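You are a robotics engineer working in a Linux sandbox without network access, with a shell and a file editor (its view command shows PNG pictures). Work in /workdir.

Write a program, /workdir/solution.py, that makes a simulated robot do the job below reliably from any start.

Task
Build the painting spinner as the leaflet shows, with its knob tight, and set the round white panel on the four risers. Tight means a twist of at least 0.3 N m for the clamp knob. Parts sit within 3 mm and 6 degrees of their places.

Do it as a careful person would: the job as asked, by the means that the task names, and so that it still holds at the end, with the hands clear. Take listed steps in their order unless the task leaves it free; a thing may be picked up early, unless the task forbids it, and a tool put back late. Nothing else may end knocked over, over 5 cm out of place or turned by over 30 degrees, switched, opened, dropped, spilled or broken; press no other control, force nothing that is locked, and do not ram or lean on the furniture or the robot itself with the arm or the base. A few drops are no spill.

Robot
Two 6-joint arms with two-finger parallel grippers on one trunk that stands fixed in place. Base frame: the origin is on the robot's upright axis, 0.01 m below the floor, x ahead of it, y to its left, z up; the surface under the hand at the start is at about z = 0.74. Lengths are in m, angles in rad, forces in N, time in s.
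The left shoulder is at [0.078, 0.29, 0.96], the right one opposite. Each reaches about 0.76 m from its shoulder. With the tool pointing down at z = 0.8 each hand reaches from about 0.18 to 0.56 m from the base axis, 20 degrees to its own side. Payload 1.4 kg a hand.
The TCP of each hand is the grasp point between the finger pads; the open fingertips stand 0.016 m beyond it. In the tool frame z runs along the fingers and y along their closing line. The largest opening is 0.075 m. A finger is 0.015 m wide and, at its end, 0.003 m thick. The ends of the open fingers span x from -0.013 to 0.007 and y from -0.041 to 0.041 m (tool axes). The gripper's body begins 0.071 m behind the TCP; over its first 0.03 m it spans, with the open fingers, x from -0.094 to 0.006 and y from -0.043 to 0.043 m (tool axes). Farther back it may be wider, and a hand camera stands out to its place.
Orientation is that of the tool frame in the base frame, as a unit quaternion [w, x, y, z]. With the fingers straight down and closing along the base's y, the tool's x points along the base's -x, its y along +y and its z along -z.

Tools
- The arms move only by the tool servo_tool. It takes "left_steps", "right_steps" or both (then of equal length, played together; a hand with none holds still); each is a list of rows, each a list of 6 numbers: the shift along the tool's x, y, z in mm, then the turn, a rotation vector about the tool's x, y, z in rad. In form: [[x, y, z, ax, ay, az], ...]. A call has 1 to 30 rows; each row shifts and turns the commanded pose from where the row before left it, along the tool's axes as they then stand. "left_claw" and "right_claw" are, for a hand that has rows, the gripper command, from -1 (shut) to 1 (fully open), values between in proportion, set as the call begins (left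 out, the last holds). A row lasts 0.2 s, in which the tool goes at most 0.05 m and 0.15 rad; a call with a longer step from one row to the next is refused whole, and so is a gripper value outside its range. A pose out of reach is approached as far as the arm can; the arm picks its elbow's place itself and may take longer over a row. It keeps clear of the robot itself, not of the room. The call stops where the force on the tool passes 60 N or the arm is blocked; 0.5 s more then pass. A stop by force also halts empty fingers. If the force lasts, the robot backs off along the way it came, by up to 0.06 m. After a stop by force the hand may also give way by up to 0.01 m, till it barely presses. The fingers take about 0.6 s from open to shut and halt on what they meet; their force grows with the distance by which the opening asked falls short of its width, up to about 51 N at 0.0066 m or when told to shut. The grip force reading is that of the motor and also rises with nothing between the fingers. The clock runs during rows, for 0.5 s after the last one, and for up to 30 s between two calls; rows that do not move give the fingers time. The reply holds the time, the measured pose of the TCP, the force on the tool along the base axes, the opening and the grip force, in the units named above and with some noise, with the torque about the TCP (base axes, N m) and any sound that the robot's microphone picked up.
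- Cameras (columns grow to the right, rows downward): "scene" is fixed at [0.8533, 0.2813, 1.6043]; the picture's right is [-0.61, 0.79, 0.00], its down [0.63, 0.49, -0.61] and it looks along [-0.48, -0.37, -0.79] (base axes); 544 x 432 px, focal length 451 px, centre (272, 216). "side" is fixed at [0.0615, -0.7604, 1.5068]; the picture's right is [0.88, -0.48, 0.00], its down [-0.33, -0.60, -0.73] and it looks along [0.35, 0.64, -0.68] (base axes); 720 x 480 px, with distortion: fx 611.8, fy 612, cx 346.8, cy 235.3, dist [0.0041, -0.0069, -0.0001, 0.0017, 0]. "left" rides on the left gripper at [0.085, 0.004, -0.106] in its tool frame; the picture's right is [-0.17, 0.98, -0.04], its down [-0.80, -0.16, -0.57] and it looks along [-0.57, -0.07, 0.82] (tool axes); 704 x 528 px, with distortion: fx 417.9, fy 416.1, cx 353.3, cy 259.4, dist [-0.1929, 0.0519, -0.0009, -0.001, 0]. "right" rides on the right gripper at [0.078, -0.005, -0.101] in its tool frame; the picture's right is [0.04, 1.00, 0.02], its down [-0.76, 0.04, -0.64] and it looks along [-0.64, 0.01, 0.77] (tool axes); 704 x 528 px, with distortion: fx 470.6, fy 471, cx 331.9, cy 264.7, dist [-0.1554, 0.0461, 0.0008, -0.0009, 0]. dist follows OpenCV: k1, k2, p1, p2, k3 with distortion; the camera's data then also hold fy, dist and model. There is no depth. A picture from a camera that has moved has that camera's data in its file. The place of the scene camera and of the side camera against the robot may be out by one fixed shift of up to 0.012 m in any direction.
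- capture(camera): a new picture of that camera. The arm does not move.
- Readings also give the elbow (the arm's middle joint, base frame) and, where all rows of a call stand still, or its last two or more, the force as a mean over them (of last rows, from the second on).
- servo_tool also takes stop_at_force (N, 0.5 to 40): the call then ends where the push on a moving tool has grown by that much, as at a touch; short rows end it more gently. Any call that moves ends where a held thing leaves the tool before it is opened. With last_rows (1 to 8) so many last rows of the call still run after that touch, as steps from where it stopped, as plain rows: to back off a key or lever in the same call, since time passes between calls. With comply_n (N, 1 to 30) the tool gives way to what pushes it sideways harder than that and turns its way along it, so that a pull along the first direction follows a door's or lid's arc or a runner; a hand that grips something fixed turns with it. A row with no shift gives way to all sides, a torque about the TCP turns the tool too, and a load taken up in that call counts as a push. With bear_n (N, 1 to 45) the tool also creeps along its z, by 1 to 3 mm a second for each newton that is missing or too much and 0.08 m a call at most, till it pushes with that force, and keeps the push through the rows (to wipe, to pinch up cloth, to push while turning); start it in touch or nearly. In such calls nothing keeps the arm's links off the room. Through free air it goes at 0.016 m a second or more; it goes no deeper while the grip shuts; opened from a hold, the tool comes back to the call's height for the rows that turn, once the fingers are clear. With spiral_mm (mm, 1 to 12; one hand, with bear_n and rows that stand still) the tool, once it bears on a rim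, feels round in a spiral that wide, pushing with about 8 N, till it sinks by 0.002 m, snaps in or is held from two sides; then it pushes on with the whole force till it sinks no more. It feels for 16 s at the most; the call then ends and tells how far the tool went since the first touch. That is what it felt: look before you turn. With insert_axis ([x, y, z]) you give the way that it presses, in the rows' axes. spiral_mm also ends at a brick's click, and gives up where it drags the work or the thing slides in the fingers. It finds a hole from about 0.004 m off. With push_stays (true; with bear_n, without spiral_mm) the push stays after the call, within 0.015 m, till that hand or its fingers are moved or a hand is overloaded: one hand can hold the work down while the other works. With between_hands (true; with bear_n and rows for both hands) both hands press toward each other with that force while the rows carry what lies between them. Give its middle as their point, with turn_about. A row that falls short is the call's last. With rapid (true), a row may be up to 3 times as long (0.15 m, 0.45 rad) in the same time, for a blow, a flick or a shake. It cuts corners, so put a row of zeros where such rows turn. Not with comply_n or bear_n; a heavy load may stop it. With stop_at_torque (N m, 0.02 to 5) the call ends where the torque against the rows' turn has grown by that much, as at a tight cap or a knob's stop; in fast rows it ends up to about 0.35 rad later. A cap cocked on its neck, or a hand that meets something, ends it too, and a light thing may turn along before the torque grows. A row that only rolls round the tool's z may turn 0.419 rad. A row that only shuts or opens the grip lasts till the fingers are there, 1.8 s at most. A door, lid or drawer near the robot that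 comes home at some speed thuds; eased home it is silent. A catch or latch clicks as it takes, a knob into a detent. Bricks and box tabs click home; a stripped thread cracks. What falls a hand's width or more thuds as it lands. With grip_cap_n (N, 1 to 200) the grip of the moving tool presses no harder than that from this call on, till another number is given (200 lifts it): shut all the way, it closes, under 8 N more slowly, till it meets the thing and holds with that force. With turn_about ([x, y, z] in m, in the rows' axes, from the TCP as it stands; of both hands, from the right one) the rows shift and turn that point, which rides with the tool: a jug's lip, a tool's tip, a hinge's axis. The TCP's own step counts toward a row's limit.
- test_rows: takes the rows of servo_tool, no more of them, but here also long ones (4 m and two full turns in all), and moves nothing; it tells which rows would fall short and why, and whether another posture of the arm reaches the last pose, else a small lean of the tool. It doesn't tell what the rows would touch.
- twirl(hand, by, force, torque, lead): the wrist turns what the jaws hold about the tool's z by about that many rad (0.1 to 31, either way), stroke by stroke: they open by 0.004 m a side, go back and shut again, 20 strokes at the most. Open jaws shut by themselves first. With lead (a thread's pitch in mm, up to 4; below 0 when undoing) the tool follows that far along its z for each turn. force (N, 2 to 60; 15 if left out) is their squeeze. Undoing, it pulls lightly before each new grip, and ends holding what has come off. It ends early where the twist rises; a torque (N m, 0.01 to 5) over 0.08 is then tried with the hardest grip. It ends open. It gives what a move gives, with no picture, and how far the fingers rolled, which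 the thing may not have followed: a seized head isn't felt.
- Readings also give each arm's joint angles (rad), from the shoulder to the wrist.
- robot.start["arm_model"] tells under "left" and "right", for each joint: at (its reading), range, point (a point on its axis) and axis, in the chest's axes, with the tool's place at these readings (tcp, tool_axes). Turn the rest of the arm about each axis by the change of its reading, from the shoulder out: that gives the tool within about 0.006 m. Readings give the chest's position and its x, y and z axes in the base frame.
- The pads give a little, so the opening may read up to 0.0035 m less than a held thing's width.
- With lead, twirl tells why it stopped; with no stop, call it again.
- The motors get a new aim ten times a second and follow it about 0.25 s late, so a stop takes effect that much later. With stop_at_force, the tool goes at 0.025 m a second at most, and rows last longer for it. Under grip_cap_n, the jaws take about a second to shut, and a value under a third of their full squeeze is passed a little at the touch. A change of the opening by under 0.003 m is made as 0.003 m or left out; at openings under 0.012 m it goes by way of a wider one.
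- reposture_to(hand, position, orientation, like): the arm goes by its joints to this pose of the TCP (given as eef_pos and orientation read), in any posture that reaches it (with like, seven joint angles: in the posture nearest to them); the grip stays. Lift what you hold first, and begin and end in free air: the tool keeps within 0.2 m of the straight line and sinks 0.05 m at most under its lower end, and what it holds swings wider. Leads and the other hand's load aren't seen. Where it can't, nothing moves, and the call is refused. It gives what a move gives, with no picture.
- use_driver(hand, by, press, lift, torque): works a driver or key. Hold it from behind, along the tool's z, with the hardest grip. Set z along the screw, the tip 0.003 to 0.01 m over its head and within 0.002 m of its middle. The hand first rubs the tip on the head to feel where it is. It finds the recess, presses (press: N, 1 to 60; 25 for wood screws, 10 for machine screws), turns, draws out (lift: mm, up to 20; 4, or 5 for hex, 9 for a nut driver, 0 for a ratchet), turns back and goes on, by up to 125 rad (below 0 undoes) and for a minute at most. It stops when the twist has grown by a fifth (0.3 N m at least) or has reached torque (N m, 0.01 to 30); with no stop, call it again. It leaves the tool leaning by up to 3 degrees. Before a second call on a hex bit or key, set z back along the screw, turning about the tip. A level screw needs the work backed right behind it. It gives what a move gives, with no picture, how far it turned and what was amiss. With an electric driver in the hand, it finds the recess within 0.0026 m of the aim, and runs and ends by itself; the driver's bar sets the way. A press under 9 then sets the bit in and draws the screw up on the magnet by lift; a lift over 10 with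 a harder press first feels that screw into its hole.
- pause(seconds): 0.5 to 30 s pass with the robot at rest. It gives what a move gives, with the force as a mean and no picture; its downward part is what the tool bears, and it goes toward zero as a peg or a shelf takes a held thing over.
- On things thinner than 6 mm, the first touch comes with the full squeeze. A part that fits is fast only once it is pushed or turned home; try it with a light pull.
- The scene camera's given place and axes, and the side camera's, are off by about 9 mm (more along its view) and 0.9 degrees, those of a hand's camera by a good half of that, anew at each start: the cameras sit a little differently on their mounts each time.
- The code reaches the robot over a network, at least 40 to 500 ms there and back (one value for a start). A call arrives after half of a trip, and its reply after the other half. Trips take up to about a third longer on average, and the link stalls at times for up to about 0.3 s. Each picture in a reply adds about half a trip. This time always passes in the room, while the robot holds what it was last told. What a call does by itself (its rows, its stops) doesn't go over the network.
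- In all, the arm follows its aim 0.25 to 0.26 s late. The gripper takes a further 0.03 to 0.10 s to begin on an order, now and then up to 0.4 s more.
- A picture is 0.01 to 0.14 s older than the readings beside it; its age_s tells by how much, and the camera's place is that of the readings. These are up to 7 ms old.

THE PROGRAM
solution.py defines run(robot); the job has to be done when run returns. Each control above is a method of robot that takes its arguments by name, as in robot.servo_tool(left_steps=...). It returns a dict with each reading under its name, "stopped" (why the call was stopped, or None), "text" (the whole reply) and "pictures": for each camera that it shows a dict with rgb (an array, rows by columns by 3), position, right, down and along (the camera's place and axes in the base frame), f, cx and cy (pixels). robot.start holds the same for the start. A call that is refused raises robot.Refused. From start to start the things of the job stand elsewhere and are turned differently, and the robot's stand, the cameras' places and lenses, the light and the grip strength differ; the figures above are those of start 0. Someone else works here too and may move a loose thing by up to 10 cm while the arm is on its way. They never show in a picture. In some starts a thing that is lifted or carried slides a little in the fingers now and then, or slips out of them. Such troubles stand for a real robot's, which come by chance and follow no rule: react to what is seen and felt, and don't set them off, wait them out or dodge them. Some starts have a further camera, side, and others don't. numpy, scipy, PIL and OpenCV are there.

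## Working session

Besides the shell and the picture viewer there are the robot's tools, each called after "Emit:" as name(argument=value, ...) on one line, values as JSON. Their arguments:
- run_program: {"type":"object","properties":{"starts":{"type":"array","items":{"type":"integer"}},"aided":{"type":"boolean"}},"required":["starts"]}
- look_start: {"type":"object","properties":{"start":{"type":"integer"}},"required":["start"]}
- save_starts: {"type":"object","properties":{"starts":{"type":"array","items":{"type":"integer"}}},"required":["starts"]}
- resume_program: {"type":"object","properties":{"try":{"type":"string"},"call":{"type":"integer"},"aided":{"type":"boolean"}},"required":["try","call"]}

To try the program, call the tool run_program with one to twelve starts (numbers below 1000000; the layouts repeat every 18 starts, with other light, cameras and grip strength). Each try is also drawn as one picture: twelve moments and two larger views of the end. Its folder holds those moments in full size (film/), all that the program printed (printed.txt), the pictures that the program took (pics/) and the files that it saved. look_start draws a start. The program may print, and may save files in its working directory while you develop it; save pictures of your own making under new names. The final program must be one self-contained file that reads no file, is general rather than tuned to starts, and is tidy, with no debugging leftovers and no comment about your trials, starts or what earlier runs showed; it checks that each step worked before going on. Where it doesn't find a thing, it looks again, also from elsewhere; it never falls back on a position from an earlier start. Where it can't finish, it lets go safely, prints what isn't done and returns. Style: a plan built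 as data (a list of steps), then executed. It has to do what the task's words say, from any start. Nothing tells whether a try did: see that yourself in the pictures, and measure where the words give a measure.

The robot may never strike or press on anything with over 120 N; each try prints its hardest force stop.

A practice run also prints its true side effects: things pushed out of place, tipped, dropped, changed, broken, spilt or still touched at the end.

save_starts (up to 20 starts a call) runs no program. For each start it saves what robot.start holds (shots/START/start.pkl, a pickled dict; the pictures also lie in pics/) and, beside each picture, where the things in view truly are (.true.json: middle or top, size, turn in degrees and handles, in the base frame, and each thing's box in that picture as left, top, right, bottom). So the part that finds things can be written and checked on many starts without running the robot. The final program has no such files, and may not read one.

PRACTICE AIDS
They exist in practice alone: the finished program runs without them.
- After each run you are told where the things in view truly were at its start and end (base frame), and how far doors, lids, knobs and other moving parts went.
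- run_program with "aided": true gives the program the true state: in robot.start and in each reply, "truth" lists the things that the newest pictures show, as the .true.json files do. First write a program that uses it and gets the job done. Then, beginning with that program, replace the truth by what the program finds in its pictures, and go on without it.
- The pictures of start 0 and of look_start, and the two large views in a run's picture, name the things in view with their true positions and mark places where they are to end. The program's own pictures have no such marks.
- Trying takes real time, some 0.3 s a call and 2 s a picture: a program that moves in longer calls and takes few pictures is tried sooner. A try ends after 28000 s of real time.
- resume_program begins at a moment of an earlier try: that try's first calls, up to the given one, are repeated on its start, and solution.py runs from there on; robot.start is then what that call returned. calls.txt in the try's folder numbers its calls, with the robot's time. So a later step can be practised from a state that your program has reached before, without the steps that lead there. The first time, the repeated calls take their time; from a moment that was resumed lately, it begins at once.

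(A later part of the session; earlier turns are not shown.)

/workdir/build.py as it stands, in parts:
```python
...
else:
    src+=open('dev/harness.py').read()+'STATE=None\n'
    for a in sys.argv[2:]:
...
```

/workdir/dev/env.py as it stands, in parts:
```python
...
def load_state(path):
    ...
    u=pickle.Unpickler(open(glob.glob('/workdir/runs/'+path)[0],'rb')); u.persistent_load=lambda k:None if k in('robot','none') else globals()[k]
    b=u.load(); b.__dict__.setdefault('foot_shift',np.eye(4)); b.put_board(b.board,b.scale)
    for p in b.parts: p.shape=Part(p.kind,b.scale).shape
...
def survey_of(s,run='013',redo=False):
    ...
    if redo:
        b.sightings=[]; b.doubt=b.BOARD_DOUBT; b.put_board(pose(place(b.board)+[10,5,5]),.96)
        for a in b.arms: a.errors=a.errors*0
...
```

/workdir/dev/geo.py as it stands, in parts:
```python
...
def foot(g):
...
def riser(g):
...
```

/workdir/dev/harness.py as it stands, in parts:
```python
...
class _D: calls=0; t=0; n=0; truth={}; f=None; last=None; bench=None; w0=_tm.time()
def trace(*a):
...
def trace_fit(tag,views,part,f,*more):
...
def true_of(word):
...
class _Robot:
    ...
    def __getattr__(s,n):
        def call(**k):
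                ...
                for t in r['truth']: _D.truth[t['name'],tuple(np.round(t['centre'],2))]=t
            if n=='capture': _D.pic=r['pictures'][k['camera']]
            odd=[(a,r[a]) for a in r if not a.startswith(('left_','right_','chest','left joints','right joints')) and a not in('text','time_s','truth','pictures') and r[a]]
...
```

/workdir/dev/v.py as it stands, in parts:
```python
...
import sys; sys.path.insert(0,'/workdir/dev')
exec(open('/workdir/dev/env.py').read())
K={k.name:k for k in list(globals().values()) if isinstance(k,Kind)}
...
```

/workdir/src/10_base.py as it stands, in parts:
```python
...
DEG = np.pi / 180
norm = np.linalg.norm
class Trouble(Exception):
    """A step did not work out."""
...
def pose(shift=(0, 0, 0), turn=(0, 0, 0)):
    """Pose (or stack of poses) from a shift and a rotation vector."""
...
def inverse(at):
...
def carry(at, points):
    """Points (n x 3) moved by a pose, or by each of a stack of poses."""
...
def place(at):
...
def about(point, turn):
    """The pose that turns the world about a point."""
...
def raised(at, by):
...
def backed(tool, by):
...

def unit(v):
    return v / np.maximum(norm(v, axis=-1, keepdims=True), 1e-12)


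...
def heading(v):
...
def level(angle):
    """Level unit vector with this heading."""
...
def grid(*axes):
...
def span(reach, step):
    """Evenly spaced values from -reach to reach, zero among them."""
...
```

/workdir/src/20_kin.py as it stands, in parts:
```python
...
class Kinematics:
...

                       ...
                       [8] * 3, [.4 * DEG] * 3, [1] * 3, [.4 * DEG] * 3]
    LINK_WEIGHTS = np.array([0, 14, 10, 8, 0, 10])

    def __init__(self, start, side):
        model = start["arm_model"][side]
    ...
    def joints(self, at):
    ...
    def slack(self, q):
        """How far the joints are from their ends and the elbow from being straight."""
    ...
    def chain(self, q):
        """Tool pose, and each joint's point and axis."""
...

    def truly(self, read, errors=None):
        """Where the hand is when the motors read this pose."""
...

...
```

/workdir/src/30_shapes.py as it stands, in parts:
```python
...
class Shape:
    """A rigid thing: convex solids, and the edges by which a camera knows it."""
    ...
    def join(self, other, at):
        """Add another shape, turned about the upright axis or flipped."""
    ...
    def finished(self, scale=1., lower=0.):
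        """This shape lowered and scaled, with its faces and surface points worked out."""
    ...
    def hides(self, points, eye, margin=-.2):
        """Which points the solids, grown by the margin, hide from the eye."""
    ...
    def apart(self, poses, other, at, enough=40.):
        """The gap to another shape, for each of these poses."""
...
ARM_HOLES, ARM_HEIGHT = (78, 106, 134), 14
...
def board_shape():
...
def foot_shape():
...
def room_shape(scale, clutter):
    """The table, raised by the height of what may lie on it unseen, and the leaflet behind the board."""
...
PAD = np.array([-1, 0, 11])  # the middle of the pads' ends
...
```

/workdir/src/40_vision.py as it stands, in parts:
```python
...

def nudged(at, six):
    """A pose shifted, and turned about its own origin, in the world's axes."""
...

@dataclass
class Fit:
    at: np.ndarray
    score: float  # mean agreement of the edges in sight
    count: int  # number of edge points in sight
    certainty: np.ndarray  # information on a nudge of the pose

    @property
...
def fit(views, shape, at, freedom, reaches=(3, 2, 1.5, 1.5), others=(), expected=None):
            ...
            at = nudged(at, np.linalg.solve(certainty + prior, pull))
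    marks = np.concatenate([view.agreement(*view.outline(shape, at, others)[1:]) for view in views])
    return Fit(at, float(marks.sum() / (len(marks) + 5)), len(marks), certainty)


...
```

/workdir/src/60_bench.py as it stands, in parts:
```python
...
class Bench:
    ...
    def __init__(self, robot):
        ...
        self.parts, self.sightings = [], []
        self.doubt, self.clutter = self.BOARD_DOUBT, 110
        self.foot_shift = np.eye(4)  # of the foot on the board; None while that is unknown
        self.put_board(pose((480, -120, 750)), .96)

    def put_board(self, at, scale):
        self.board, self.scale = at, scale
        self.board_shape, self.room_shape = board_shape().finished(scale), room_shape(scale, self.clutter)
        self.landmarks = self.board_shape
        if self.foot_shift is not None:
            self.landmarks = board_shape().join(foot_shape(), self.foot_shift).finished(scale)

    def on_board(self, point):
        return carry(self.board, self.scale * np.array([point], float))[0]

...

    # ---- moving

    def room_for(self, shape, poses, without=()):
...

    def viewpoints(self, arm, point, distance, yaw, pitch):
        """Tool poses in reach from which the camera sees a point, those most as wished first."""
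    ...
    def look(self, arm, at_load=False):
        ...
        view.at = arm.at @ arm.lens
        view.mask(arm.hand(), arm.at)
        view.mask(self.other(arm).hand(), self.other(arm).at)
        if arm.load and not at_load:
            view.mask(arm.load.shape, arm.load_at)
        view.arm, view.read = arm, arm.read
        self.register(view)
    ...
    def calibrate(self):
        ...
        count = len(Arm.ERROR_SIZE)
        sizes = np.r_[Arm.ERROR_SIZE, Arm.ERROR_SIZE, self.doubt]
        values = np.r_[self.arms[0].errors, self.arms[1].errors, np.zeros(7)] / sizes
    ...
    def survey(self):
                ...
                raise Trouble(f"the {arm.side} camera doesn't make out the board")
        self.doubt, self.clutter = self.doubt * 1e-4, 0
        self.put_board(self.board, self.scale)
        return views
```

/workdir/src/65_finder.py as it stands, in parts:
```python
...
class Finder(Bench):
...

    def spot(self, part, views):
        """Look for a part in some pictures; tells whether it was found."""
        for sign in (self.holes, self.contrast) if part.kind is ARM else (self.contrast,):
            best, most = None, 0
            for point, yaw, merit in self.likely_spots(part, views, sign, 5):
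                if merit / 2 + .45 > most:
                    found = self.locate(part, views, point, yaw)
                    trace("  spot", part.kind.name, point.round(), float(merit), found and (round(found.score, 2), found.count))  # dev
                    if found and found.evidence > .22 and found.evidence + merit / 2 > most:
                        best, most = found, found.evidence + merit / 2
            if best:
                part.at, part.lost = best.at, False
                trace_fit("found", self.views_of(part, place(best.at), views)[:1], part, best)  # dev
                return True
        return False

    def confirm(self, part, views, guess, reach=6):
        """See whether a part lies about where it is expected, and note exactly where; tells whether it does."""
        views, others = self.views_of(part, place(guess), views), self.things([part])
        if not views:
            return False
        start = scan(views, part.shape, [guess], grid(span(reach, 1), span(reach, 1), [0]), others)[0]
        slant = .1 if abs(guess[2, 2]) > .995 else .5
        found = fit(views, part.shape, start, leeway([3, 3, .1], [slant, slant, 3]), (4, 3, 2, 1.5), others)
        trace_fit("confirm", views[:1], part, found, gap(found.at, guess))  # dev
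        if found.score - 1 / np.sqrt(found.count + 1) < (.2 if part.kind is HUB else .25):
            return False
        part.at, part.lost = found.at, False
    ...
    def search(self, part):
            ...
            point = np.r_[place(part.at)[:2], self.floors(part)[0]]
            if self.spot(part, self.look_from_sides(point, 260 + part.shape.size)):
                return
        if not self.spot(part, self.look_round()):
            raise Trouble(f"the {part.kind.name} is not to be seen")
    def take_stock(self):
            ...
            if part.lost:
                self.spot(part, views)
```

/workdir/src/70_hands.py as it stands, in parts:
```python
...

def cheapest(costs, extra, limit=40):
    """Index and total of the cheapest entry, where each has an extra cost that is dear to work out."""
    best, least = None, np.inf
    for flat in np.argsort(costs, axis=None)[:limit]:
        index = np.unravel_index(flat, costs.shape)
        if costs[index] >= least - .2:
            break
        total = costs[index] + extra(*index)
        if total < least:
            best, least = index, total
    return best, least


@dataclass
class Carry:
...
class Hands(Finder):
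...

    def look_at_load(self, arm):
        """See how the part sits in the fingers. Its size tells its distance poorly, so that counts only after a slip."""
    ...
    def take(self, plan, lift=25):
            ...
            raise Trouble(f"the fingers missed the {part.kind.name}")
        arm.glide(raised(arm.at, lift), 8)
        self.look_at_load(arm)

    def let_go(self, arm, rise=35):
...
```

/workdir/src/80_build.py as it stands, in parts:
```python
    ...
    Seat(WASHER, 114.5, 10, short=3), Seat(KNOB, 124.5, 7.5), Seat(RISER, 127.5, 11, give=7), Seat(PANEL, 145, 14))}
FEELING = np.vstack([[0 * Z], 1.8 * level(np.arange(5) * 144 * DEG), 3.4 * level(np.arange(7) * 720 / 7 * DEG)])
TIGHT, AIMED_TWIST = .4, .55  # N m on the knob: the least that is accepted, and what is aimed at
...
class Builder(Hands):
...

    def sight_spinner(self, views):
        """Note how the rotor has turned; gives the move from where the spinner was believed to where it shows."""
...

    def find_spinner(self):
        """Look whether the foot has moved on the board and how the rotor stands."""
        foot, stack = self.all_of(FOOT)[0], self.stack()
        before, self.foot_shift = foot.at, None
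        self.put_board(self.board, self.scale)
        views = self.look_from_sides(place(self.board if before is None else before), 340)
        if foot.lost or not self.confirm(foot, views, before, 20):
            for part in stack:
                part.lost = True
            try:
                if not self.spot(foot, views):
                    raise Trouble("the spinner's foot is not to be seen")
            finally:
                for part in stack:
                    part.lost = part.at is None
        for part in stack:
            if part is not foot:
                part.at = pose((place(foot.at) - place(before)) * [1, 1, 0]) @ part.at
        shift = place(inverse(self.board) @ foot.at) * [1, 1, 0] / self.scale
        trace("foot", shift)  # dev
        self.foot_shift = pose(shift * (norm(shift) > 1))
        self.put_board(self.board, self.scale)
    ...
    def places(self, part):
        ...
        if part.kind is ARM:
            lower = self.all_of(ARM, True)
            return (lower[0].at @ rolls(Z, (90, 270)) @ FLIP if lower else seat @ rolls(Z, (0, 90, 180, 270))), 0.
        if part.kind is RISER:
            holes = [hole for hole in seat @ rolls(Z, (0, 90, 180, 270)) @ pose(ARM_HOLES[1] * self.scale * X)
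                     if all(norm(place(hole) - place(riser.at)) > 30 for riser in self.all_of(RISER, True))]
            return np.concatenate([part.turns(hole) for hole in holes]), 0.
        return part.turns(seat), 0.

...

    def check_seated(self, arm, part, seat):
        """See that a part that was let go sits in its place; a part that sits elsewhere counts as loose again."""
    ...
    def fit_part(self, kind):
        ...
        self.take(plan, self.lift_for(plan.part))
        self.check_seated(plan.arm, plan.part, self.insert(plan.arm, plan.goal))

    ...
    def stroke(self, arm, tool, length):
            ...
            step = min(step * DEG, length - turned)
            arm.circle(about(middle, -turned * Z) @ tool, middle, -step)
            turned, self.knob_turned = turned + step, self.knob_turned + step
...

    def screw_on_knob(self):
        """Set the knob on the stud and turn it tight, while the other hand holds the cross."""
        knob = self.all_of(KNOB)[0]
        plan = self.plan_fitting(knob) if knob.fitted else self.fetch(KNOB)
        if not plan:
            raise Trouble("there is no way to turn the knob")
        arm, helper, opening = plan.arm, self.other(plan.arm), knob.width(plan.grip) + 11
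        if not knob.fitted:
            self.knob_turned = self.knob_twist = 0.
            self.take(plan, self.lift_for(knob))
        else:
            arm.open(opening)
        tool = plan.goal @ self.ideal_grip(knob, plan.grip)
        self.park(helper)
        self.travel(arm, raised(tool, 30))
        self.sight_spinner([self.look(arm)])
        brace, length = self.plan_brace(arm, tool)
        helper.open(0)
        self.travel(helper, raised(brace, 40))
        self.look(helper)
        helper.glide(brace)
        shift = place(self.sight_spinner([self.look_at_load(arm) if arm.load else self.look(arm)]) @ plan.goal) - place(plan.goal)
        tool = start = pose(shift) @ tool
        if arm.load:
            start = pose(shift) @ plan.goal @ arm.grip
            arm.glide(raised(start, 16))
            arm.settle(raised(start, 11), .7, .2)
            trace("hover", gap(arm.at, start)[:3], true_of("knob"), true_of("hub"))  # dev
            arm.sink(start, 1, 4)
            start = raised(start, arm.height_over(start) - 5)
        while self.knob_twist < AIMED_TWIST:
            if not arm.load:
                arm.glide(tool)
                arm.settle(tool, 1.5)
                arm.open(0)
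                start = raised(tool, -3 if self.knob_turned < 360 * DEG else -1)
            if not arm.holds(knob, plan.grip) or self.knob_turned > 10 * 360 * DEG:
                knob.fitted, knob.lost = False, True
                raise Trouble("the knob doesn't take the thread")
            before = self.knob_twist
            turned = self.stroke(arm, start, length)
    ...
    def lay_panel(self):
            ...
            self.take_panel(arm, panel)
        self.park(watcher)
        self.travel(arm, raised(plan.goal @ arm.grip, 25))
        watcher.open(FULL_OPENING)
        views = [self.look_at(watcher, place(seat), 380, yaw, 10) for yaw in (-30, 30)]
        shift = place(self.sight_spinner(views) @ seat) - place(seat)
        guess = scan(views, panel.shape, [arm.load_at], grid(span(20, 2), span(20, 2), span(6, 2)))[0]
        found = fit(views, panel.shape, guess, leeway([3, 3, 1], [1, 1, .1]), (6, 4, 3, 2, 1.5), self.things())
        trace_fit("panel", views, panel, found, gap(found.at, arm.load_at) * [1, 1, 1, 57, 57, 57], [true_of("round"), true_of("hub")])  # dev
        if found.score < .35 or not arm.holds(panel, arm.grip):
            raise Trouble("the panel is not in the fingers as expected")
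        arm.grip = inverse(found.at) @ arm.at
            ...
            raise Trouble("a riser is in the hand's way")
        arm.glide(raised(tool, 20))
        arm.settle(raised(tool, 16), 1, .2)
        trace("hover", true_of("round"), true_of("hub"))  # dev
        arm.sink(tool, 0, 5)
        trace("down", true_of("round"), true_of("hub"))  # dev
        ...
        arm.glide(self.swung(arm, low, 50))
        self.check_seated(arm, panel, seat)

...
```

```bash
cd /workdir && git init -q 2>/dev/null; printf 'runs\nshots\nstart0\n__pycache__\nlooks\n' > .gitignore; git add src dev/*.py build.py >/dev/null 2>&1; git -c user.name=a -c user.email=a@b commit -qm draft; cat > dev/ed.py <<'E'
import re
def sub(f,a,b,n=1):
    f='/workdir/'+f; s=open(f).read(); assert s.count(a)>=1 and (n==0 or s.count(a)==n),(f,s.count(a),a[:70]); open(f,'w').write(s.replace(a,b))
def method(f,name,new):
    """replace a def (with its decorators) by new text"""
    f='/workdir/'+f; s=open(f).read()
    m=list(re.finditer(r'^( *)(@\w+\n\1)?def %s\('%name,s,re.M)); assert len(m)==1,(f,name,len(m)); m=m[0]; ind=len(m.group(1))
    e=re.compile(r'\n+(?= {0,%d}\S)'%ind).search(s,m.end()); end=e.start() if e else len(s.rstrip('\n'))
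    new=new.strip('\n')
    open(f,'w').write(s[:m.start()]+new+s[end:] if new else s[:m.start()].rstrip('\n')+s[end:])
E
cat > /tmp/e.py <<'E'
exec(open('/workdir/dev/ed.py').read())
# cheapest moves to the base
method('src/70_hands.py','cheapest','')
open('/workdir/src/10_base.py','a').write('''def cheapest(costs, extra, limit=40):
    """Index and total of the cheapest entry, where each has an extra cost that is dear to work out."""
    best, least = None, np.inf
    for flat in np.argsort(costs, axis=None)[:limit]:
        index = np.unravel_index(flat, costs.shape)
        if costs[index] >= least - .2:
            break
        total = costs[index] + extra(*index)
        if total < least:
            best, least = index, total
    return best, least


''')
# vision
sub('src/40_vision.py','''    count: int  # number of edge points in sight
''','''    count: int  # number of edge points in sight
    witnesses: int  # number of pictures that agree
''')
sub('src/40_vision.py','''    marks = np.concatenate([view.agreement(*view.outline(shape, at, others)[1:]) for view in views])
    return Fit(at, float(marks.sum() / (len(marks) + 5)), len(marks), certainty)
''','''    marks = [view.agreement(*view.outline(shape, at, others)[1:]) for view in views]
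    count, witnesses = sum(map(len, marks)), sum(mark.sum() > .2 * len(mark) + 8 for mark in marks)
    return Fit(at, float(sum(map(np.sum, marks)) / (count + 5)), count, witnesses, certainty)


def best_fit(views, shape, guesses, freedom, others=(), reaches=(6, 4, 3, 2, 1.5)):
    """The best of the fits that start from several guesses; the first guess is preferred a little."""
    fits = [fit(views, shape, guess, freedom, reaches, others) for guess in guesses]
    return max(fits, key=lambda found: found.evidence + .02 * (found is fits[0]))
''')
# bench
f='src/60_bench.py'
sub(f,'''        self.foot_shift = np.eye(4)  # of the foot on the board; None while that is unknown
''','')
sub(f,'''        self.doubt, self.clutter = self.BOARD_DOUBT, 110
''','''        self.surveyed = False
''')
method(f,'put_board','''
    def put_board(self, at, scale):
        """Note the board's pose. The foot may slide, so it is a landmark only in the survey."""
        self.board, self.scale = at, scale
        self.board_shape = self.landmarks = board_shape().finished(scale)
        self.room_shape = room_shape(scale, clutter=0 if self.surveyed else 110)
        if not self.surveyed:
            self.landmarks = board_shape().join(foot_shape(), np.eye(4)).finished(scale)
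''')
sub(f,'Arm.ERROR_SIZE, self.doubt]','Arm.ERROR_SIZE, self.BOARD_DOUBT * (1e-4 if self.surveyed else 1)]')
sub(f,'        self.doubt, self.clutter = self.doubt * 1e-4, 0\n','        self.surveyed = True\n')
sub(f,'''    # ---- moving
''','''    def in_sight(self, without=()):
        """Shape and pose of all that may hide a thing from a camera, the hands apart."""
        return self.things(without) + [
            (arm.load.shape, arm.load_at) for arm in self.arms if arm.load and arm.load not in without]

    # ---- moving
''')
method(f,'viewpoints','''
    def face(self, arm, point, distance, yaw=0, pitch=0, drawback=lambda tool: 0):
        """Turn a camera to a point, as nearly as wished as there is reach and room; yaw and pitch are in degrees."""
        choices = grid(span(80, 20) * DEG, np.arange(-30, 41, 10) * DEG, distance * np.array([1, 1.2, 1.5, 2]))
        sight = unit(FINGER[2] + 8 * X - place(arm.lens))
        tools = (pose(point) @ pointing(heading(point - arm.root) + choices[:, 0], choices[:, 1])
                 @ pose(-place(arm.lens) - choices[:, 2:] * sight))
        costs = 3 * norm((choices - [yaw * DEG, pitch * DEG, distance]) * [1, 2, 1.5 / distance], axis=1)
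        q = arm.joints(arm.reading(tools))
        index, _ = cheapest(np.where(arm.slack(q) > .08, costs, np.inf), lambda i: (
            drawback(tools[i]) if self.room_along(arm, q[i], q[i]).min() >= 22 else np.inf), len(q))
        if not index:
            raise Trouble(f"the {arm.side} arm can't get a view")
        self.travel(arm, tools[index])
''')
method(f,'look_at','''
    def look_at(self, arm, point, *how):
        self.face(arm, point, *how)
        return self.look(arm)
''')
sub(f,'''        view.mask(arm.hand(), arm.at)
        view.mask(self.other(arm).hand(), self.other(arm).at)
        if arm.load and not at_load:
            view.mask(arm.load.shape, arm.load_at)
''','''        for each in self.arms:
            view.mask(each.hand(), each.at)
            if each.load and not at_load:
                view.mask(each.load.shape, each.load_at)
''')
# finder
f='src/65_finder.py'
method(f,'spot','''
    def spot(self, part, views):
        """The best fit of a part anywhere in some pictures, or None."""
        best, most = None, 0
        for sign in (self.holes, self.contrast) if part.kind is ARM else (self.contrast,):
            for point, yaw, merit in () if best else self.likely_spots(part, views, sign, 5):
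                if merit / 2 + .45 > most:
                    found = self.locate(part, views, point, yaw)
                    trace("  spot", part.kind.name, point.round(), float(merit), found and (round(found.score, 2), found.count, int(found.witnesses)))  # dev
                    if found and found.evidence > .22 and found.evidence + merit / 2 > most:
                        best, most = found, found.evidence + merit / 2
        return best

    def seek(self, part, views):
        """Find a part in some pictures, with a closer look at what too few of them show; tells whether it was found."""
        for _ in range(4):
            found = self.spot(part, views)
            if not found:
                break
            if found.witnesses >= 3:
                part.at, part.lost = found.at, False
                trace_fit("found", self.views_of(part, place(found.at), views)[:1], part, found)  # dev
                return True
            with suppress(Trouble):
                views = views + self.look_from_sides(place(found.at), 230 + part.shape.size)
        return False
''')
sub(f,'if self.spot(part, self.look_from_sides(point','if self.seek(part, self.look_from_sides(point')
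sub(f,'if not self.spot(part, self.look_round())','if not self.seek(part, self.look_round())')
sub(f,'                self.spot(part, views)','                self.seek(part, views)')
sub(f,'''        views, others = self.views_of(part, place(guess), views), self.things([part])''','''        views, others = self.views_of(part, place(guess), views), self.in_sight([part])''')
# hands
f='src/70_hands.py'
method(f,'look_at_load','''
    def sight_load(self, arm, views):
        """Note how the part sits in the fingers, where it may have slid or swung."""
        part, expected = arm.load, arm.load_at
        if not arm.holds(part, arm.grip):
            raise Trouble(f"the {part.kind.name} is not between the fingers")
        swings = about(place(arm.at @ pose(PAD)), np.outer(span(24, 3) * DEG, arm.at[:3, 1])) @ expected
        slid = scan(views, part.shape, swings, grid(span(12, 1), [0], span(12, 1)) @ arm.at[:3, :3].T)
        found = best_fit(views, part.shape, [expected, slid[0], *swings[[6, 7, 9, 10]]],
                         leeway([2, .8, 2], [.8, 3, .8], arm.at), self.things(), (10, 6, 4, 3, 2, 1.5))
        trace_fit("held", views, part, found, arm.at[:3, :3].T @ gap(found.at, expected).reshape(2, 3).T * [1, 1 / DEG])  # dev
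        if found.score > .27:
            arm.grip = inverse(found.at) @ arm.at
        return found.score > .27

    def watch(self, arm, tools):
        """Bring the free hand's camera to where it sees this hand's load from the side, clear of these tool poses."""
        watcher, middle = self.other(arm), place(arm.load_at)
        skin = carry(inverse(arm.grip), arm.load.shape.skin)

        def drawback(tool):
            q, eye = watcher.joints(watcher.reading(tool))[None], place(tool @ watcher.lens)
            if any(self.room_between(watcher, q, [(watcher.hand(), tool[None])], at)[0] < 30 for at in tools):
                return np.inf
            between = heading(middle - eye) - heading(middle - place(arm.at @ arm.lens))
            return 5 * np.cos(between) ** 2 + 6 * arm.hand().hides(skin, carry(inverse(arm.at), eye[None])[0]).mean()

        watcher.open(FULL_OPENING)
        self.face(watcher, middle - 15 * Z, 290 + arm.load.shape.size / 2, 0, 10, drawback)
''')
sub(f,'''        arm.glide(raised(arm.at, lift), 8)
        self.look_at_load(arm)''','''        arm.glide(raised(arm.at, lift), 8)
        self.sight_load(arm, [self.look(arm, at_load=True)])''')
sub(f,'''        self.look_at_load(arm)
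        tool = part''','''        self.sight_load(arm, [self.look(arm, at_load=True)])
        tool = part''')
# builder
f='src/80_build.py'
method(f,'sight_spinner','''
    def joined(self, parts, height):
        """Several parts as one shape, with its pose on the spindle's axis."""
        frame, shape = self.on_axis(height), Shape()
        for part in parts:
            shape.join(part.shape, inverse(frame) @ part.at)
        return shape.finished(), frame

    def sight_foot(self, views, reach):
        """Note where the foot has slid to."""
        stack = self.stack()
        shape, frame = self.joined(stack[:1] if self.rotor() else stack, 10)
        others = self.in_sight(stack[:1] if self.rotor() else stack)
        slid = scan(views, shape, [frame], grid(span(reach, 1.5), span(reach, 1.5), [0]), others)[0]
        found = best_fit(views, shape, [frame, slid], leeway([2, 2, .3], .1), others)
        trace("foot", found.score, found.count, gap(found.at, frame)[:3])  # dev
        if found.evidence < .2:
            raise Trouble("the spinner's foot is not where it was")
        for part in stack:
            part.at = pose((place(found.at) - place(frame)) * [1, 1, 0]) @ part.at

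    def sight_rotor(self, views):
        """Note how the rotor has turned."""
        rotor = self.rotor()
        (shape, frame), others = self.joined(rotor, 106), self.in_sight(rotor)
        turns = frame @ rolls(Z, span(90 if len(rotor) == 2 else 45, 1.5))
        turned = scan(views, shape, turns, grid(span(1.5, 1.5), span(1.5, 1.5), [0]), others)[0]
        found = best_fit(views, shape, [frame, turned], leeway(.5, [.1, .1, 4]), others)
        trace("rotor", found.score, found.count, gap(found.at, frame) * [1, 1, 1, 57, 57, 57], true_of("hub"))  # dev
        if found.evidence < .15:
            raise Trouble("the spinner is not as expected")
        self.note_turn(gap(found.at, frame)[5])

    def sight_spinner(self, views, reach=12):
        """Note how the spinner stands, and correct the poses of the cameras and hands by what they see of it."""
        self.sight_foot(views, reach)
        if self.rotor():
            self.sight_rotor(views)
        (shape, frame), others = self.joined(self.stack(), 80), self.in_sight(self.stack())
        for view in views:
            found = fit([view], shape, frame, leeway(1, .25), (4, 3, 2, 1.5), others)
            trace("  tie", view.arm.side, found.score, found.count, gap(found.at, frame) * [1, 1, 1, 57, 57, 57])  # dev
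            view.at = frame @ inverse(found.at) @ view.at
            if view.read is view.arm.read:
                view.arm.trim = gap(view.at @ inverse(view.arm.lens), view.arm.truly(view.read))
        for part in self.all_of(ARM, True):
            found = fit(views, part.shape, part.at, leeway(.1, [.05, .05, 1]), (3, 2, 1.5), self.in_sight([part]))
            part.at = nudged(part.at, gap(found.at, part.at) * [0, 0, 0, 0, 0, 1])
''')
method(f,'find_spinner','''
    def find_spinner(self):
        """Look from several sides where the spinner stands; gives the pictures."""
        foot, *fitted = self.stack()
        views = self.look_from_sides(place(self.board if foot.lost else foot.at) + 30 * Z, 330)
        if not foot.lost:
            with suppress(Trouble):
                self.sight_spinner(views, 25)
                return views
        before = foot.at
        for part in fitted:
            part.lost = True
        try:
            self.search(foot)
        finally:
            for part in fitted:
                part.at, part.lost = pose((place(foot.at) - place(before)) * [1, 1, 0]) @ part.at, False
        views = self.look_from_sides(place(foot.at) + 30 * Z, 330)
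        self.sight_spinner(views)
        return views
''')
sub(f,'''            holes = [hole for hole in seat @ rolls(Z, (0, 90, 180, 270)) @ pose(ARM_HOLES[1] * self.scale * X)
                     if all(norm(place(hole) - place(riser.at)) > 30 for riser in self.all_of(RISER, True))]
            return np.concatenate([part.turns(hole) for hole in holes]), 0.
''','''            holes = [pose(place(seat) + sign * ARM_HOLES[1] * self.scale * spoke.at[:3, 0])
                     for spoke, sign in product(self.all_of(ARM), (-1, 1))]
            return np.concatenate([part.turns(hole) for hole in holes if all(
                norm(place(hole) - place(riser.at)) > 30 for riser in self.all_of(RISER, True))]), 0.
''')
sub(f,'''            lower = self.all_of(ARM, True)
            return (lower[0].at @ rolls(Z, (90, 270)) @ FLIP if lower else seat @ rolls(Z, (0, 90, 180, 270))), 0.
''','''            slots, lower = seat @ rolls(Z, (0, 90, 180, 270)), [each for each in self.all_of(ARM, True) if each is not part]
            return (slots[np.abs(slots[:, :3, 0] @ lower[0].at[:3, 0]) < .5] @ FLIP if lower else slots), 0.
''')
method(f,'insert','''
    def line_up(self, arm, goal):
        """See the spinner and the held part with both cameras; gives the part's goal as it now stands."""
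        views = [self.look(each, at_load=True) for each in (arm, self.other(arm))]
        before = self.on_axis(0)
        self.sight_spinner(views)
        if not self.sight_load(arm, views):
            raise Trouble(f"the {arm.load.kind.name} is not in the fingers as expected")
        goal = self.on_axis(0) @ inverse(before) @ goal
        if arm.load.kind is RISER:
            holes = place(self.places(arm.load)[0])
            goal[:3, 3] = holes[norm(holes - place(goal), axis=1).argmin()]
        return goal

    def hover(self, arm, goal, rim):
        """Bring the held part over its goal, with the other hand's camera looking on."""
        self.park(self.other(arm))
        self.travel(arm, raised(goal @ arm.grip, rim + 20))
        self.watch(arm, raised(goal @ arm.grip, [0, rim + 30]))

    def insert(self, arm, goal):
        """Lower the held part onto its spindle or into its hole, feeling round where it doesn't go in at once."""
        part = arm.load
        seat = SEATS[part.kind]
        rim = (seat.rim - 7 * (part.kind is ARM and goal[2, 2] < 0)) * self.scale
        entered = max(rim - seat.give - 9, seat.short + 3)
        self.hover(arm, goal, rim)
        for attempt, offset in enumerate(FEELING):
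            goal = self.line_up(arm, goal)
            tool = pose(offset) @ goal @ arm.grip
            arm.descend(tool, rim + 4)
            trace("hover", gap(arm.at, tool)[:3], rim, true_of(part.kind.name.split()[-1]), true_of("foot"))  # dev
            for _ in range(3):
                if arm.sink(tool, seat.short + 1.5, entered) or arm.height_over(tool) < seat.short + 3:
                    break
                trace("blocked", gap(arm.at, tool)[:3], true_of(part.kind.name.split()[-1]), true_of("foot"))  # dev
                stuck = arm.height_over(tool)
                if attempt or stuck < rim - 3:
                    arm.wiggle(place(goal), 2.5, 3 * DEG * (part.kind is ARM))
                if arm.height_over(tool) > stuck - 2:
                    break
            if arm.height_over(tool) < entered:
                self.let_go(arm, max(rim + 15, 35))
                return goal
            arm.glide(raised(tool, rim + 20))
        raise Trouble(f"the {part.kind.name} doesn't go in")
''')
method(f,'check_seated','''
    def check_seated(self, part, seat):
        """See that a part that was let go sits in its place; a part that sits elsewhere counts as loose again."""
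        part.at, part.fitted = seat, True
        with suppress(Trouble):
            views = [self.look(arm) for arm in self.arms]
            self.sight_spinner(views)
            if self.sits(part, views):
                return
        self.inspect([part])
        if not part.fitted:
            raise Trouble(f"the {part.kind.name} doesn't sit in its place")

    def fit_near_seat(self, part, views):
        others = self.in_sight([part])
        high = scan(views, part.shape, [part.at], np.outer(np.arange(SEATS[part.kind].rim + 2), Z), others)[0]
        return best_fit(views, part.shape, [part.at, high], leeway([.5, .5, 1], [1, 1, .5]), others, (4, 3, 2, 1.5))

    def sits(self, part, views):
        found = self.fit_near_seat(part, views)
        miss = gap(found.at, part.at)
        trace_fit("seated", views, part, found, miss * [1, 1, 1, 57, 57, 57], [true_of(part.kind.name.split()[-1])])  # dev
        return found.score > .27 and norm(miss[:2]) < 2.5 and abs(miss[2]) < 2.5 and norm(miss[3:5]) < 5 * DEG

    def inspect(self, parts):
        """Look from several sides whether parts sit in their places; those that don't count as loose."""
        views = self.find_spinner()
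        for part in parts:
            if not self.sits(part, views):
                found = self.fit_near_seat(part, views)
                part.at, part.fitted, part.lost = found.at, False, found.score < .3
''')
sub(f,'self.check_seated(plan.arm, plan.part, self.insert','self.check_seated(plan.part, self.insert')
sub(f,'FEELING = np.vstack([[0 * Z], 1.8 * level(np.arange(5) * 144 * DEG), 3.4 * level(np.arange(7) * 720 / 7 * DEG)])',
 'FEELING = np.vstack([np.zeros((2, 3)), 1.6 * level(np.arange(5) * 144 * DEG)])  # where a part is tried, round its seat')
method(f,'screw_on_knob','''
    def screw_on_knob(self):
        """Set the knob on the stud and turn it tight, while the other hand holds the cross."""
        knob = self.all_of(KNOB)[0]
        plan = self.plan_fitting(knob) if knob.fitted else self.fetch(KNOB)
        if not plan:
            raise Trouble("there is no way to turn the knob")
        arm, helper, goal, opening = plan.arm, self.other(plan.arm), plan.goal, knob.width(plan.grip) + 11
        if knob.fitted:
            arm.open(opening)
            self.park(helper)
            self.travel(arm, raised(goal @ plan.grip, 30))
            self.sight_spinner([self.look(arm)])
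        else:
            self.knob_turned = self.knob_twist = 0.
            self.take(plan, self.lift_for(knob))
            self.hover(arm, goal, 10)
            goal = self.line_up(arm, goal)
            arm.descend(goal @ arm.grip, 11)
            trace("hover", gap(arm.at, goal @ arm.grip)[:3], true_of("knob"), true_of("hub"))  # dev
            arm.sink(goal @ arm.grip, 1)
            start = raised(goal @ arm.grip, arm.height_over(goal @ arm.grip))
        goal[:3, 3] = place(self.on_axis(SEATS[KNOB].height))
        tool = goal @ self.ideal_grip(knob, plan.grip)
        brace, length = self.plan_brace(arm, tool)
        helper.open(0)
        self.travel(helper, raised(brace, 40))
        self.look(helper)
        helper.glide(brace)
        while self.knob_twist < AIMED_TWIST:
            if not arm.load:
                arm.glide(tool)
                arm.settle(tool, 1.5)
                arm.open(0)
                start = tool
            if not arm.holds(knob, plan.grip) or self.knob_turned > 10 * 360 * DEG:
                knob.fitted, knob.lost = False, True
                raise Trouble("the knob doesn't take the thread")
            before = self.knob_twist
            turned = self.stroke(arm, start, length)
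            arm.load, knob.at, knob.fitted = None, goal, True
            arm.open(opening)
            if self.knob_twist >= AIMED_TWIST or min(before, self.knob_twist) > TIGHT:
                break
            arm.circle(about(place(goal), -turned * Z) @ tool, place(goal), turned)
        arm.glide(raised(arm.at, 8))
        arm.glide(backed(arm.at, APPROACH))
        helper.glide(raised(about(place(goal), -3 * DEG * Z) @ brace, 40))
        self.note_turn(-5 * DEG)
        self.park(helper)
        self.inspect([knob])
        if not knob.fitted:
            raise Trouble("the knob doesn't sit in its place")
''')
sub(f,'''            arm.circle(about(middle, -turned * Z) @ tool, middle, -step)''','''            arm.circle(about(middle, -turned * Z) @ tool, middle, -step, 4 if self.knob_turned < 360 * DEG else 1)''')
sub(f,'''        self.park(watcher)
        self.travel(arm, raised(plan.goal @ arm.grip, 25))
        watcher.open(FULL_OPENING)
        views = [self.look_at(watcher, place(seat), 380, yaw, 10) for yaw in (-30, 30)]
        shift = place(self.sight_spinner(views) @ seat) - place(seat)
''','''        self.park(watcher)
        self.travel(arm, raised(plan.goal @ arm.grip, 25))
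        watcher.open(FULL_OPENING)
        views = []
        for yaw in (30, -30):
            self.face(watcher, place(seat), 380, yaw, 10)
            views.append(self.look(watcher, at_load=True))
        self.sight_spinner(views)
        shift = (place(self.on_axis(0)) - place(seat)) * [1, 1, 0]
''')
sub(f,'''        arm.glide(raised(tool, 20))
        arm.settle(raised(tool, 16), 1, .2)
''','''        arm.descend(tool, 16)
''')
sub(f,'arm.sink(tool, 0, 5)','arm.sink(tool, 0)')
sub(f,'self.check_seated(arm, panel, seat)','self.check_seated(panel, pose(shift) @ seat)')
# arm
f='src/50_arm.py'
method(f,'circle','''
    def circle(self, start, middle, angle, press=0):
        """Turn from a pose about an upright axis."""
        self.sweep(lambda share: self.reading(self.pressing(about(middle, share * angle * Z) @ start, press)), 20)
''')
method(f,'sink','''
    def descend(self, goal, height):
        """Come down to a height over a pose in short steps, so that the joints' friction stays the same."""
        for over in height + np.array([10, 6, 3, 0]):
            self.glide(raised(goal, over))
        for _ in range(2):
            if norm(gap(goal, self.at)[:2]) > .7:
                self.glide(raised(goal, height))

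    def sink(self, goal, height, guided=-np.inf):
        """Lower the tool to a height over a pose, or till it bears on something; tells whether it got there.

        Below the height from which the load is guided, the tool goes faster and gives way sideways.
        """
        aim, unloaded = self.height_over(goal) + self.aim[2, 3] - self.read[2, 3], min(self.force[2], 2)
        aside = np.zeros(3)
        while self.height_over(goal) > height:
            over = self.height_over(goal)
            lag, push = over - aim, self.force[2] - unloaded
            if lag > 8 or lag > 4 and push > 7:
                return False
            aim -= np.clip(over - height + 1, 2.5, 10 if over < guided and lag < 2.5 else 3.5)
            if over < guided:
                aside[:2] += .3 * self.force[:2] * ramp(norm(self.force[:2]), 1.5, 4)
            press = min(over - aim, max(push - 2, 0) * .8) if lag > 1.5 else 0
            self.push(self.pressing(pose(aside) @ raised(goal, aim + press), press))
            trace("  sink", aim, press, gap(self.at, goal)[:3], self.force)  # dev
        return True
''')
sub('src/20_kin.py','''    def truly(self''','''    def pressing(self, at, depth):
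        """The pose, lower by some depth, to aim at so that the soft arm pushes straight down at the given one."""
        tool, points, axes = self.chain(self.joints(at))
        slopes = np.concatenate([np.cross(axes, place(tool)[..., None, :] - points), axes], -1)
        give = (slopes * (slopes[..., 2] / self.STIFFNESS)[..., None]).sum(-2)
        return nudged(at, -depth * give / give[..., 2:3])

    def truly(self''')
sub('src/20_kin.py','''    LINK_WEIGHTS = np.array([0, 14, 10, 8, 0, 10])
''','''    LINK_WEIGHTS = np.array([0, 14, 10, 8, 0, 10])
    STIFFNESS = np.array([8, 8, 8, 1, 1, 1])  # of the joints, against each other
''')
# nudged and gap move to the poses
s=open('/workdir/src/40_vision.py').read(); a=s.index('def nudged'); b=s.index('@dataclass\nclass Fit')
open('/workdir/src/40_vision.py','w').write(s[:a]+s[b:]); sub('src/10_base.py','def unit(v):',s[a:b]+'def unit(v):')
sub('dev/harness.py',"""            if n=='capture': _D.pic""","""            if n=='servo_tool':
                with open('servo.pkl','ab') as f: _pk.dump((_D.calls,k,{a:r[a] for a in r if a not in('text','truth','pictures')}),f)
            if n=='capture': _D.pic""")
sub('dev/env.py',"b.__dict__.setdefault('foot_shift',np.eye(4))","b.__dict__.setdefault('surveyed',True)")
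sub('dev/env.py',"b.doubt=b.BOARD_DOUBT","b.surveyed=False")
E
python /tmp/e.py && python build.py dev
```

```text
2251 lines 112650 charsbash: git: command not found
```

Emit:
run_program(starts=[2,13], aided=true)

```text
start 2: the program ran to its end; ended at 965 s after 495 calls; force stops 0; side effects: none; picture: runs/018_start2/film.png
truly, at the start (base frame, m): spacer collar middle [0.655, 0.125, 0.762], turned 162.0 degrees; ball bearing middle [0.346, 0.183, 0.76], turned -62.0 degrees; drip shield middle [0.62, 0.257, 0.759], turned 168.0 degrees; spinner hub middle [0.495, 0.262, 0.784], turned -108.0 degrees; wide washer middle [0.477, 0.134, 0.769], turned 72.0 degrees; spinner arm middle [0.523, -0.001, 0.761], turned -165.0 degrees; spinner arm middle [0.521, 0.077, 0.761], turned -176.0 degrees; panel riser middle [0.413, -0.283, 0.783], turned 58.0 degrees; panel riser middle [0.467, -0.281, 0.783], turned -175.0 degrees; panel riser middle [0.52, -0.28, 0.783], turned 61.0 degrees; panel riser middle [0.574, -0.278, 0.783], turned -140.0 degrees; round painting panel middle [0.52, -0.451, 0.813], turned -126.0 degrees; clamp knob middle [0.334, -0.125, 0.746], turned 71.0 degrees; spinner foot middle [0.526, -0.138, 0.797], turned -88.0 degrees; spinner work board middle [0.516, -0.138, 0.773], turned -88.0 degrees
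truly, at the end (base frame, m): spacer collar middle [0.526, -0.138, 0.785], turned 170.0 degrees; ball bearing middle [0.526, -0.138, 0.799], turned -132.0 degrees; drip shield middle [0.526, -0.138, 0.809], turned 147.0 degrees; spinner hub middle [0.526, -0.138, 0.844], turned -120.0 degrees; wide washer middle [0.477, 0.134, 0.769], turned 72.0 degrees; spinner arm middle [0.525, -0.139, 0.858], turned -120.0 degrees; spinner arm middle [0.521, 0.077, 0.761], turned -176.0 degrees; panel riser middle [0.413, -0.283, 0.783], turned 58.0 degrees; panel riser middle [0.467, -0.281, 0.783], turned -175.0 degrees; panel riser middle [0.52, -0.28, 0.783], turned 61.0 degrees; panel riser middle [0.574, -0.278, 0.783], turned -140.0 degrees; round painting panel middle [0.52, -0.451, 0.813], turned -126.0 degrees; clamp knob middle [0.334, -0.125, 0.746], turned 71.0 degrees; spinner work board middle [0.516, -0.138, 0.773], turned -88.0 degrees; spinner foot middle [0.526, -0.138, 0.797], turned -88.0 degrees
Could not yet lay an arm in the hub, notch up: the spinner arm is not between the fingers
Could not yet lay an arm in the hub, notch up: the spinner arm is not to be seen
Could not yet lay an arm in the hub, notch up: the spinner arm is not to be seen
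Could not yet lay an arm in the hub, notch up: the spinner arm is not to be seen
Could not yet lay an arm in the hub, notch up: the spinner arm is not to be seen
Could not yet lay an arm in the hub, notch up: the spinner arm is not to be seen
Not done: lay an arm in the hub, notch up; lay the other arm across it, notch down; put the washer on the stud; screw the clamp knob tight; set riser 1 in its arm's middle hole; set riser 2 in its arm's middle hole; set riser 3 in its arm's middle hole; set riser 4 in its arm's middle hole; lay the panel on the risers

start 13: the program crashed; ended at 468 s after 259 calls; force stops 0; side effects: none; picture: runs/018_start13/film.png
truly, at the start (base frame, m): spacer collar middle [0.428, 0.268, 0.753], turned -120.0 degrees; ball bearing middle [0.364, 0.192, 0.752], turned -24.0 degrees; drip shield middle [0.524, 0.241, 0.751], turned -128.0 degrees; spinner hub middle [0.483, 0.322, 0.775], turned 159.0 degrees; wide washer middle [0.477, 0.198, 0.761], turned -99.0 degrees; spinner arm middle [0.465, 0.082, 0.752], turned 174.0 degrees; spinner arm middle [0.505, 0.125, 0.752], turned 178.0 degrees; panel riser middle [0.389, -0.206, 0.774], turned -18.0 degrees; panel riser middle [0.442, -0.207, 0.774], turned 148.0 degrees; panel riser middle [0.494, -0.209, 0.774], turned -177.0 degrees; panel riser middle [0.547, -0.211, 0.774], turned -64.0 degrees; round painting panel middle [0.517, -0.347, 0.804], turned -6.0 degrees; clamp knob middle [0.332, 0.162, 0.747], turned -140.0 degrees; spinner foot middle [0.508, -0.071, 0.788], turned -92.0 degrees; spinner work board middle [0.499, -0.07, 0.764], turned -92.0 degrees
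truly, at the end (base frame, m): spacer collar middle [0.508, -0.07, 0.776], turned 122.0 degrees; ball bearing middle [0.508, -0.071, 0.79], turned -100.0 degrees; drip shield middle [0.508, -0.071, 0.8], turned 141.0 degrees; spinner hub middle [0.509, -0.071, 0.835], turned 160.0 degrees; wide washer middle [0.477, 0.198, 0.761], turned -99.0 degrees; spinner arm middle [0.513, -0.062, 0.861], turned 167.0 degrees; spinner arm middle [0.505, 0.125, 0.752], turned 178.0 degrees; panel riser middle [0.389, -0.206, 0.774], turned -18.0 degrees; panel riser middle [0.442, -0.207, 0.774], turned 148.0 degrees; panel riser middle [0.494, -0.209, 0.774], turned -177.0 degrees; panel riser middle [0.547, -0.211, 0.774], turned -64.0 degrees; round painting panel middle [0.517, -0.347, 0.804], turned -6.0 degrees; clamp knob middle [0.332, 0.162, 0.747], turned -140.0 degrees; spinner work board middle [0.499, -0.07, 0.764], turned -92.0 degrees; spinner foot middle [0.508, -0.071, 0.788], turned -92.0 degrees
Could not yet lay an arm in the hub, notch up: the spinner arm is not between the fingers
Traceback (most recent call last):
  File "solution.py", line 2174, in run
    while steps and carry_out(builder, *steps[0]):
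                    ~~~~~~~~~^^^^^^^^^^^^^^^^^^^^
  File "solution.py", line 2161, in carry_out
    action(builder, *arguments)
    ~~~~~~^^^^^^^^^^^^^^^^^^^^^
  File "solution.py", line 1906, in fit_part
    plan = self.fetch(kind)
  File "solution.py", line 1809, in fetch
    self.make_way(part)
    ~~~~~~~~~~~~~^^^^^^
  File "solution.py", line 1823, in make_way
    return self.turn_over(part)
           ^^^^^^^^^^^^^^
AttributeError: 'Builder' object has no attribute 'turn_over'
```

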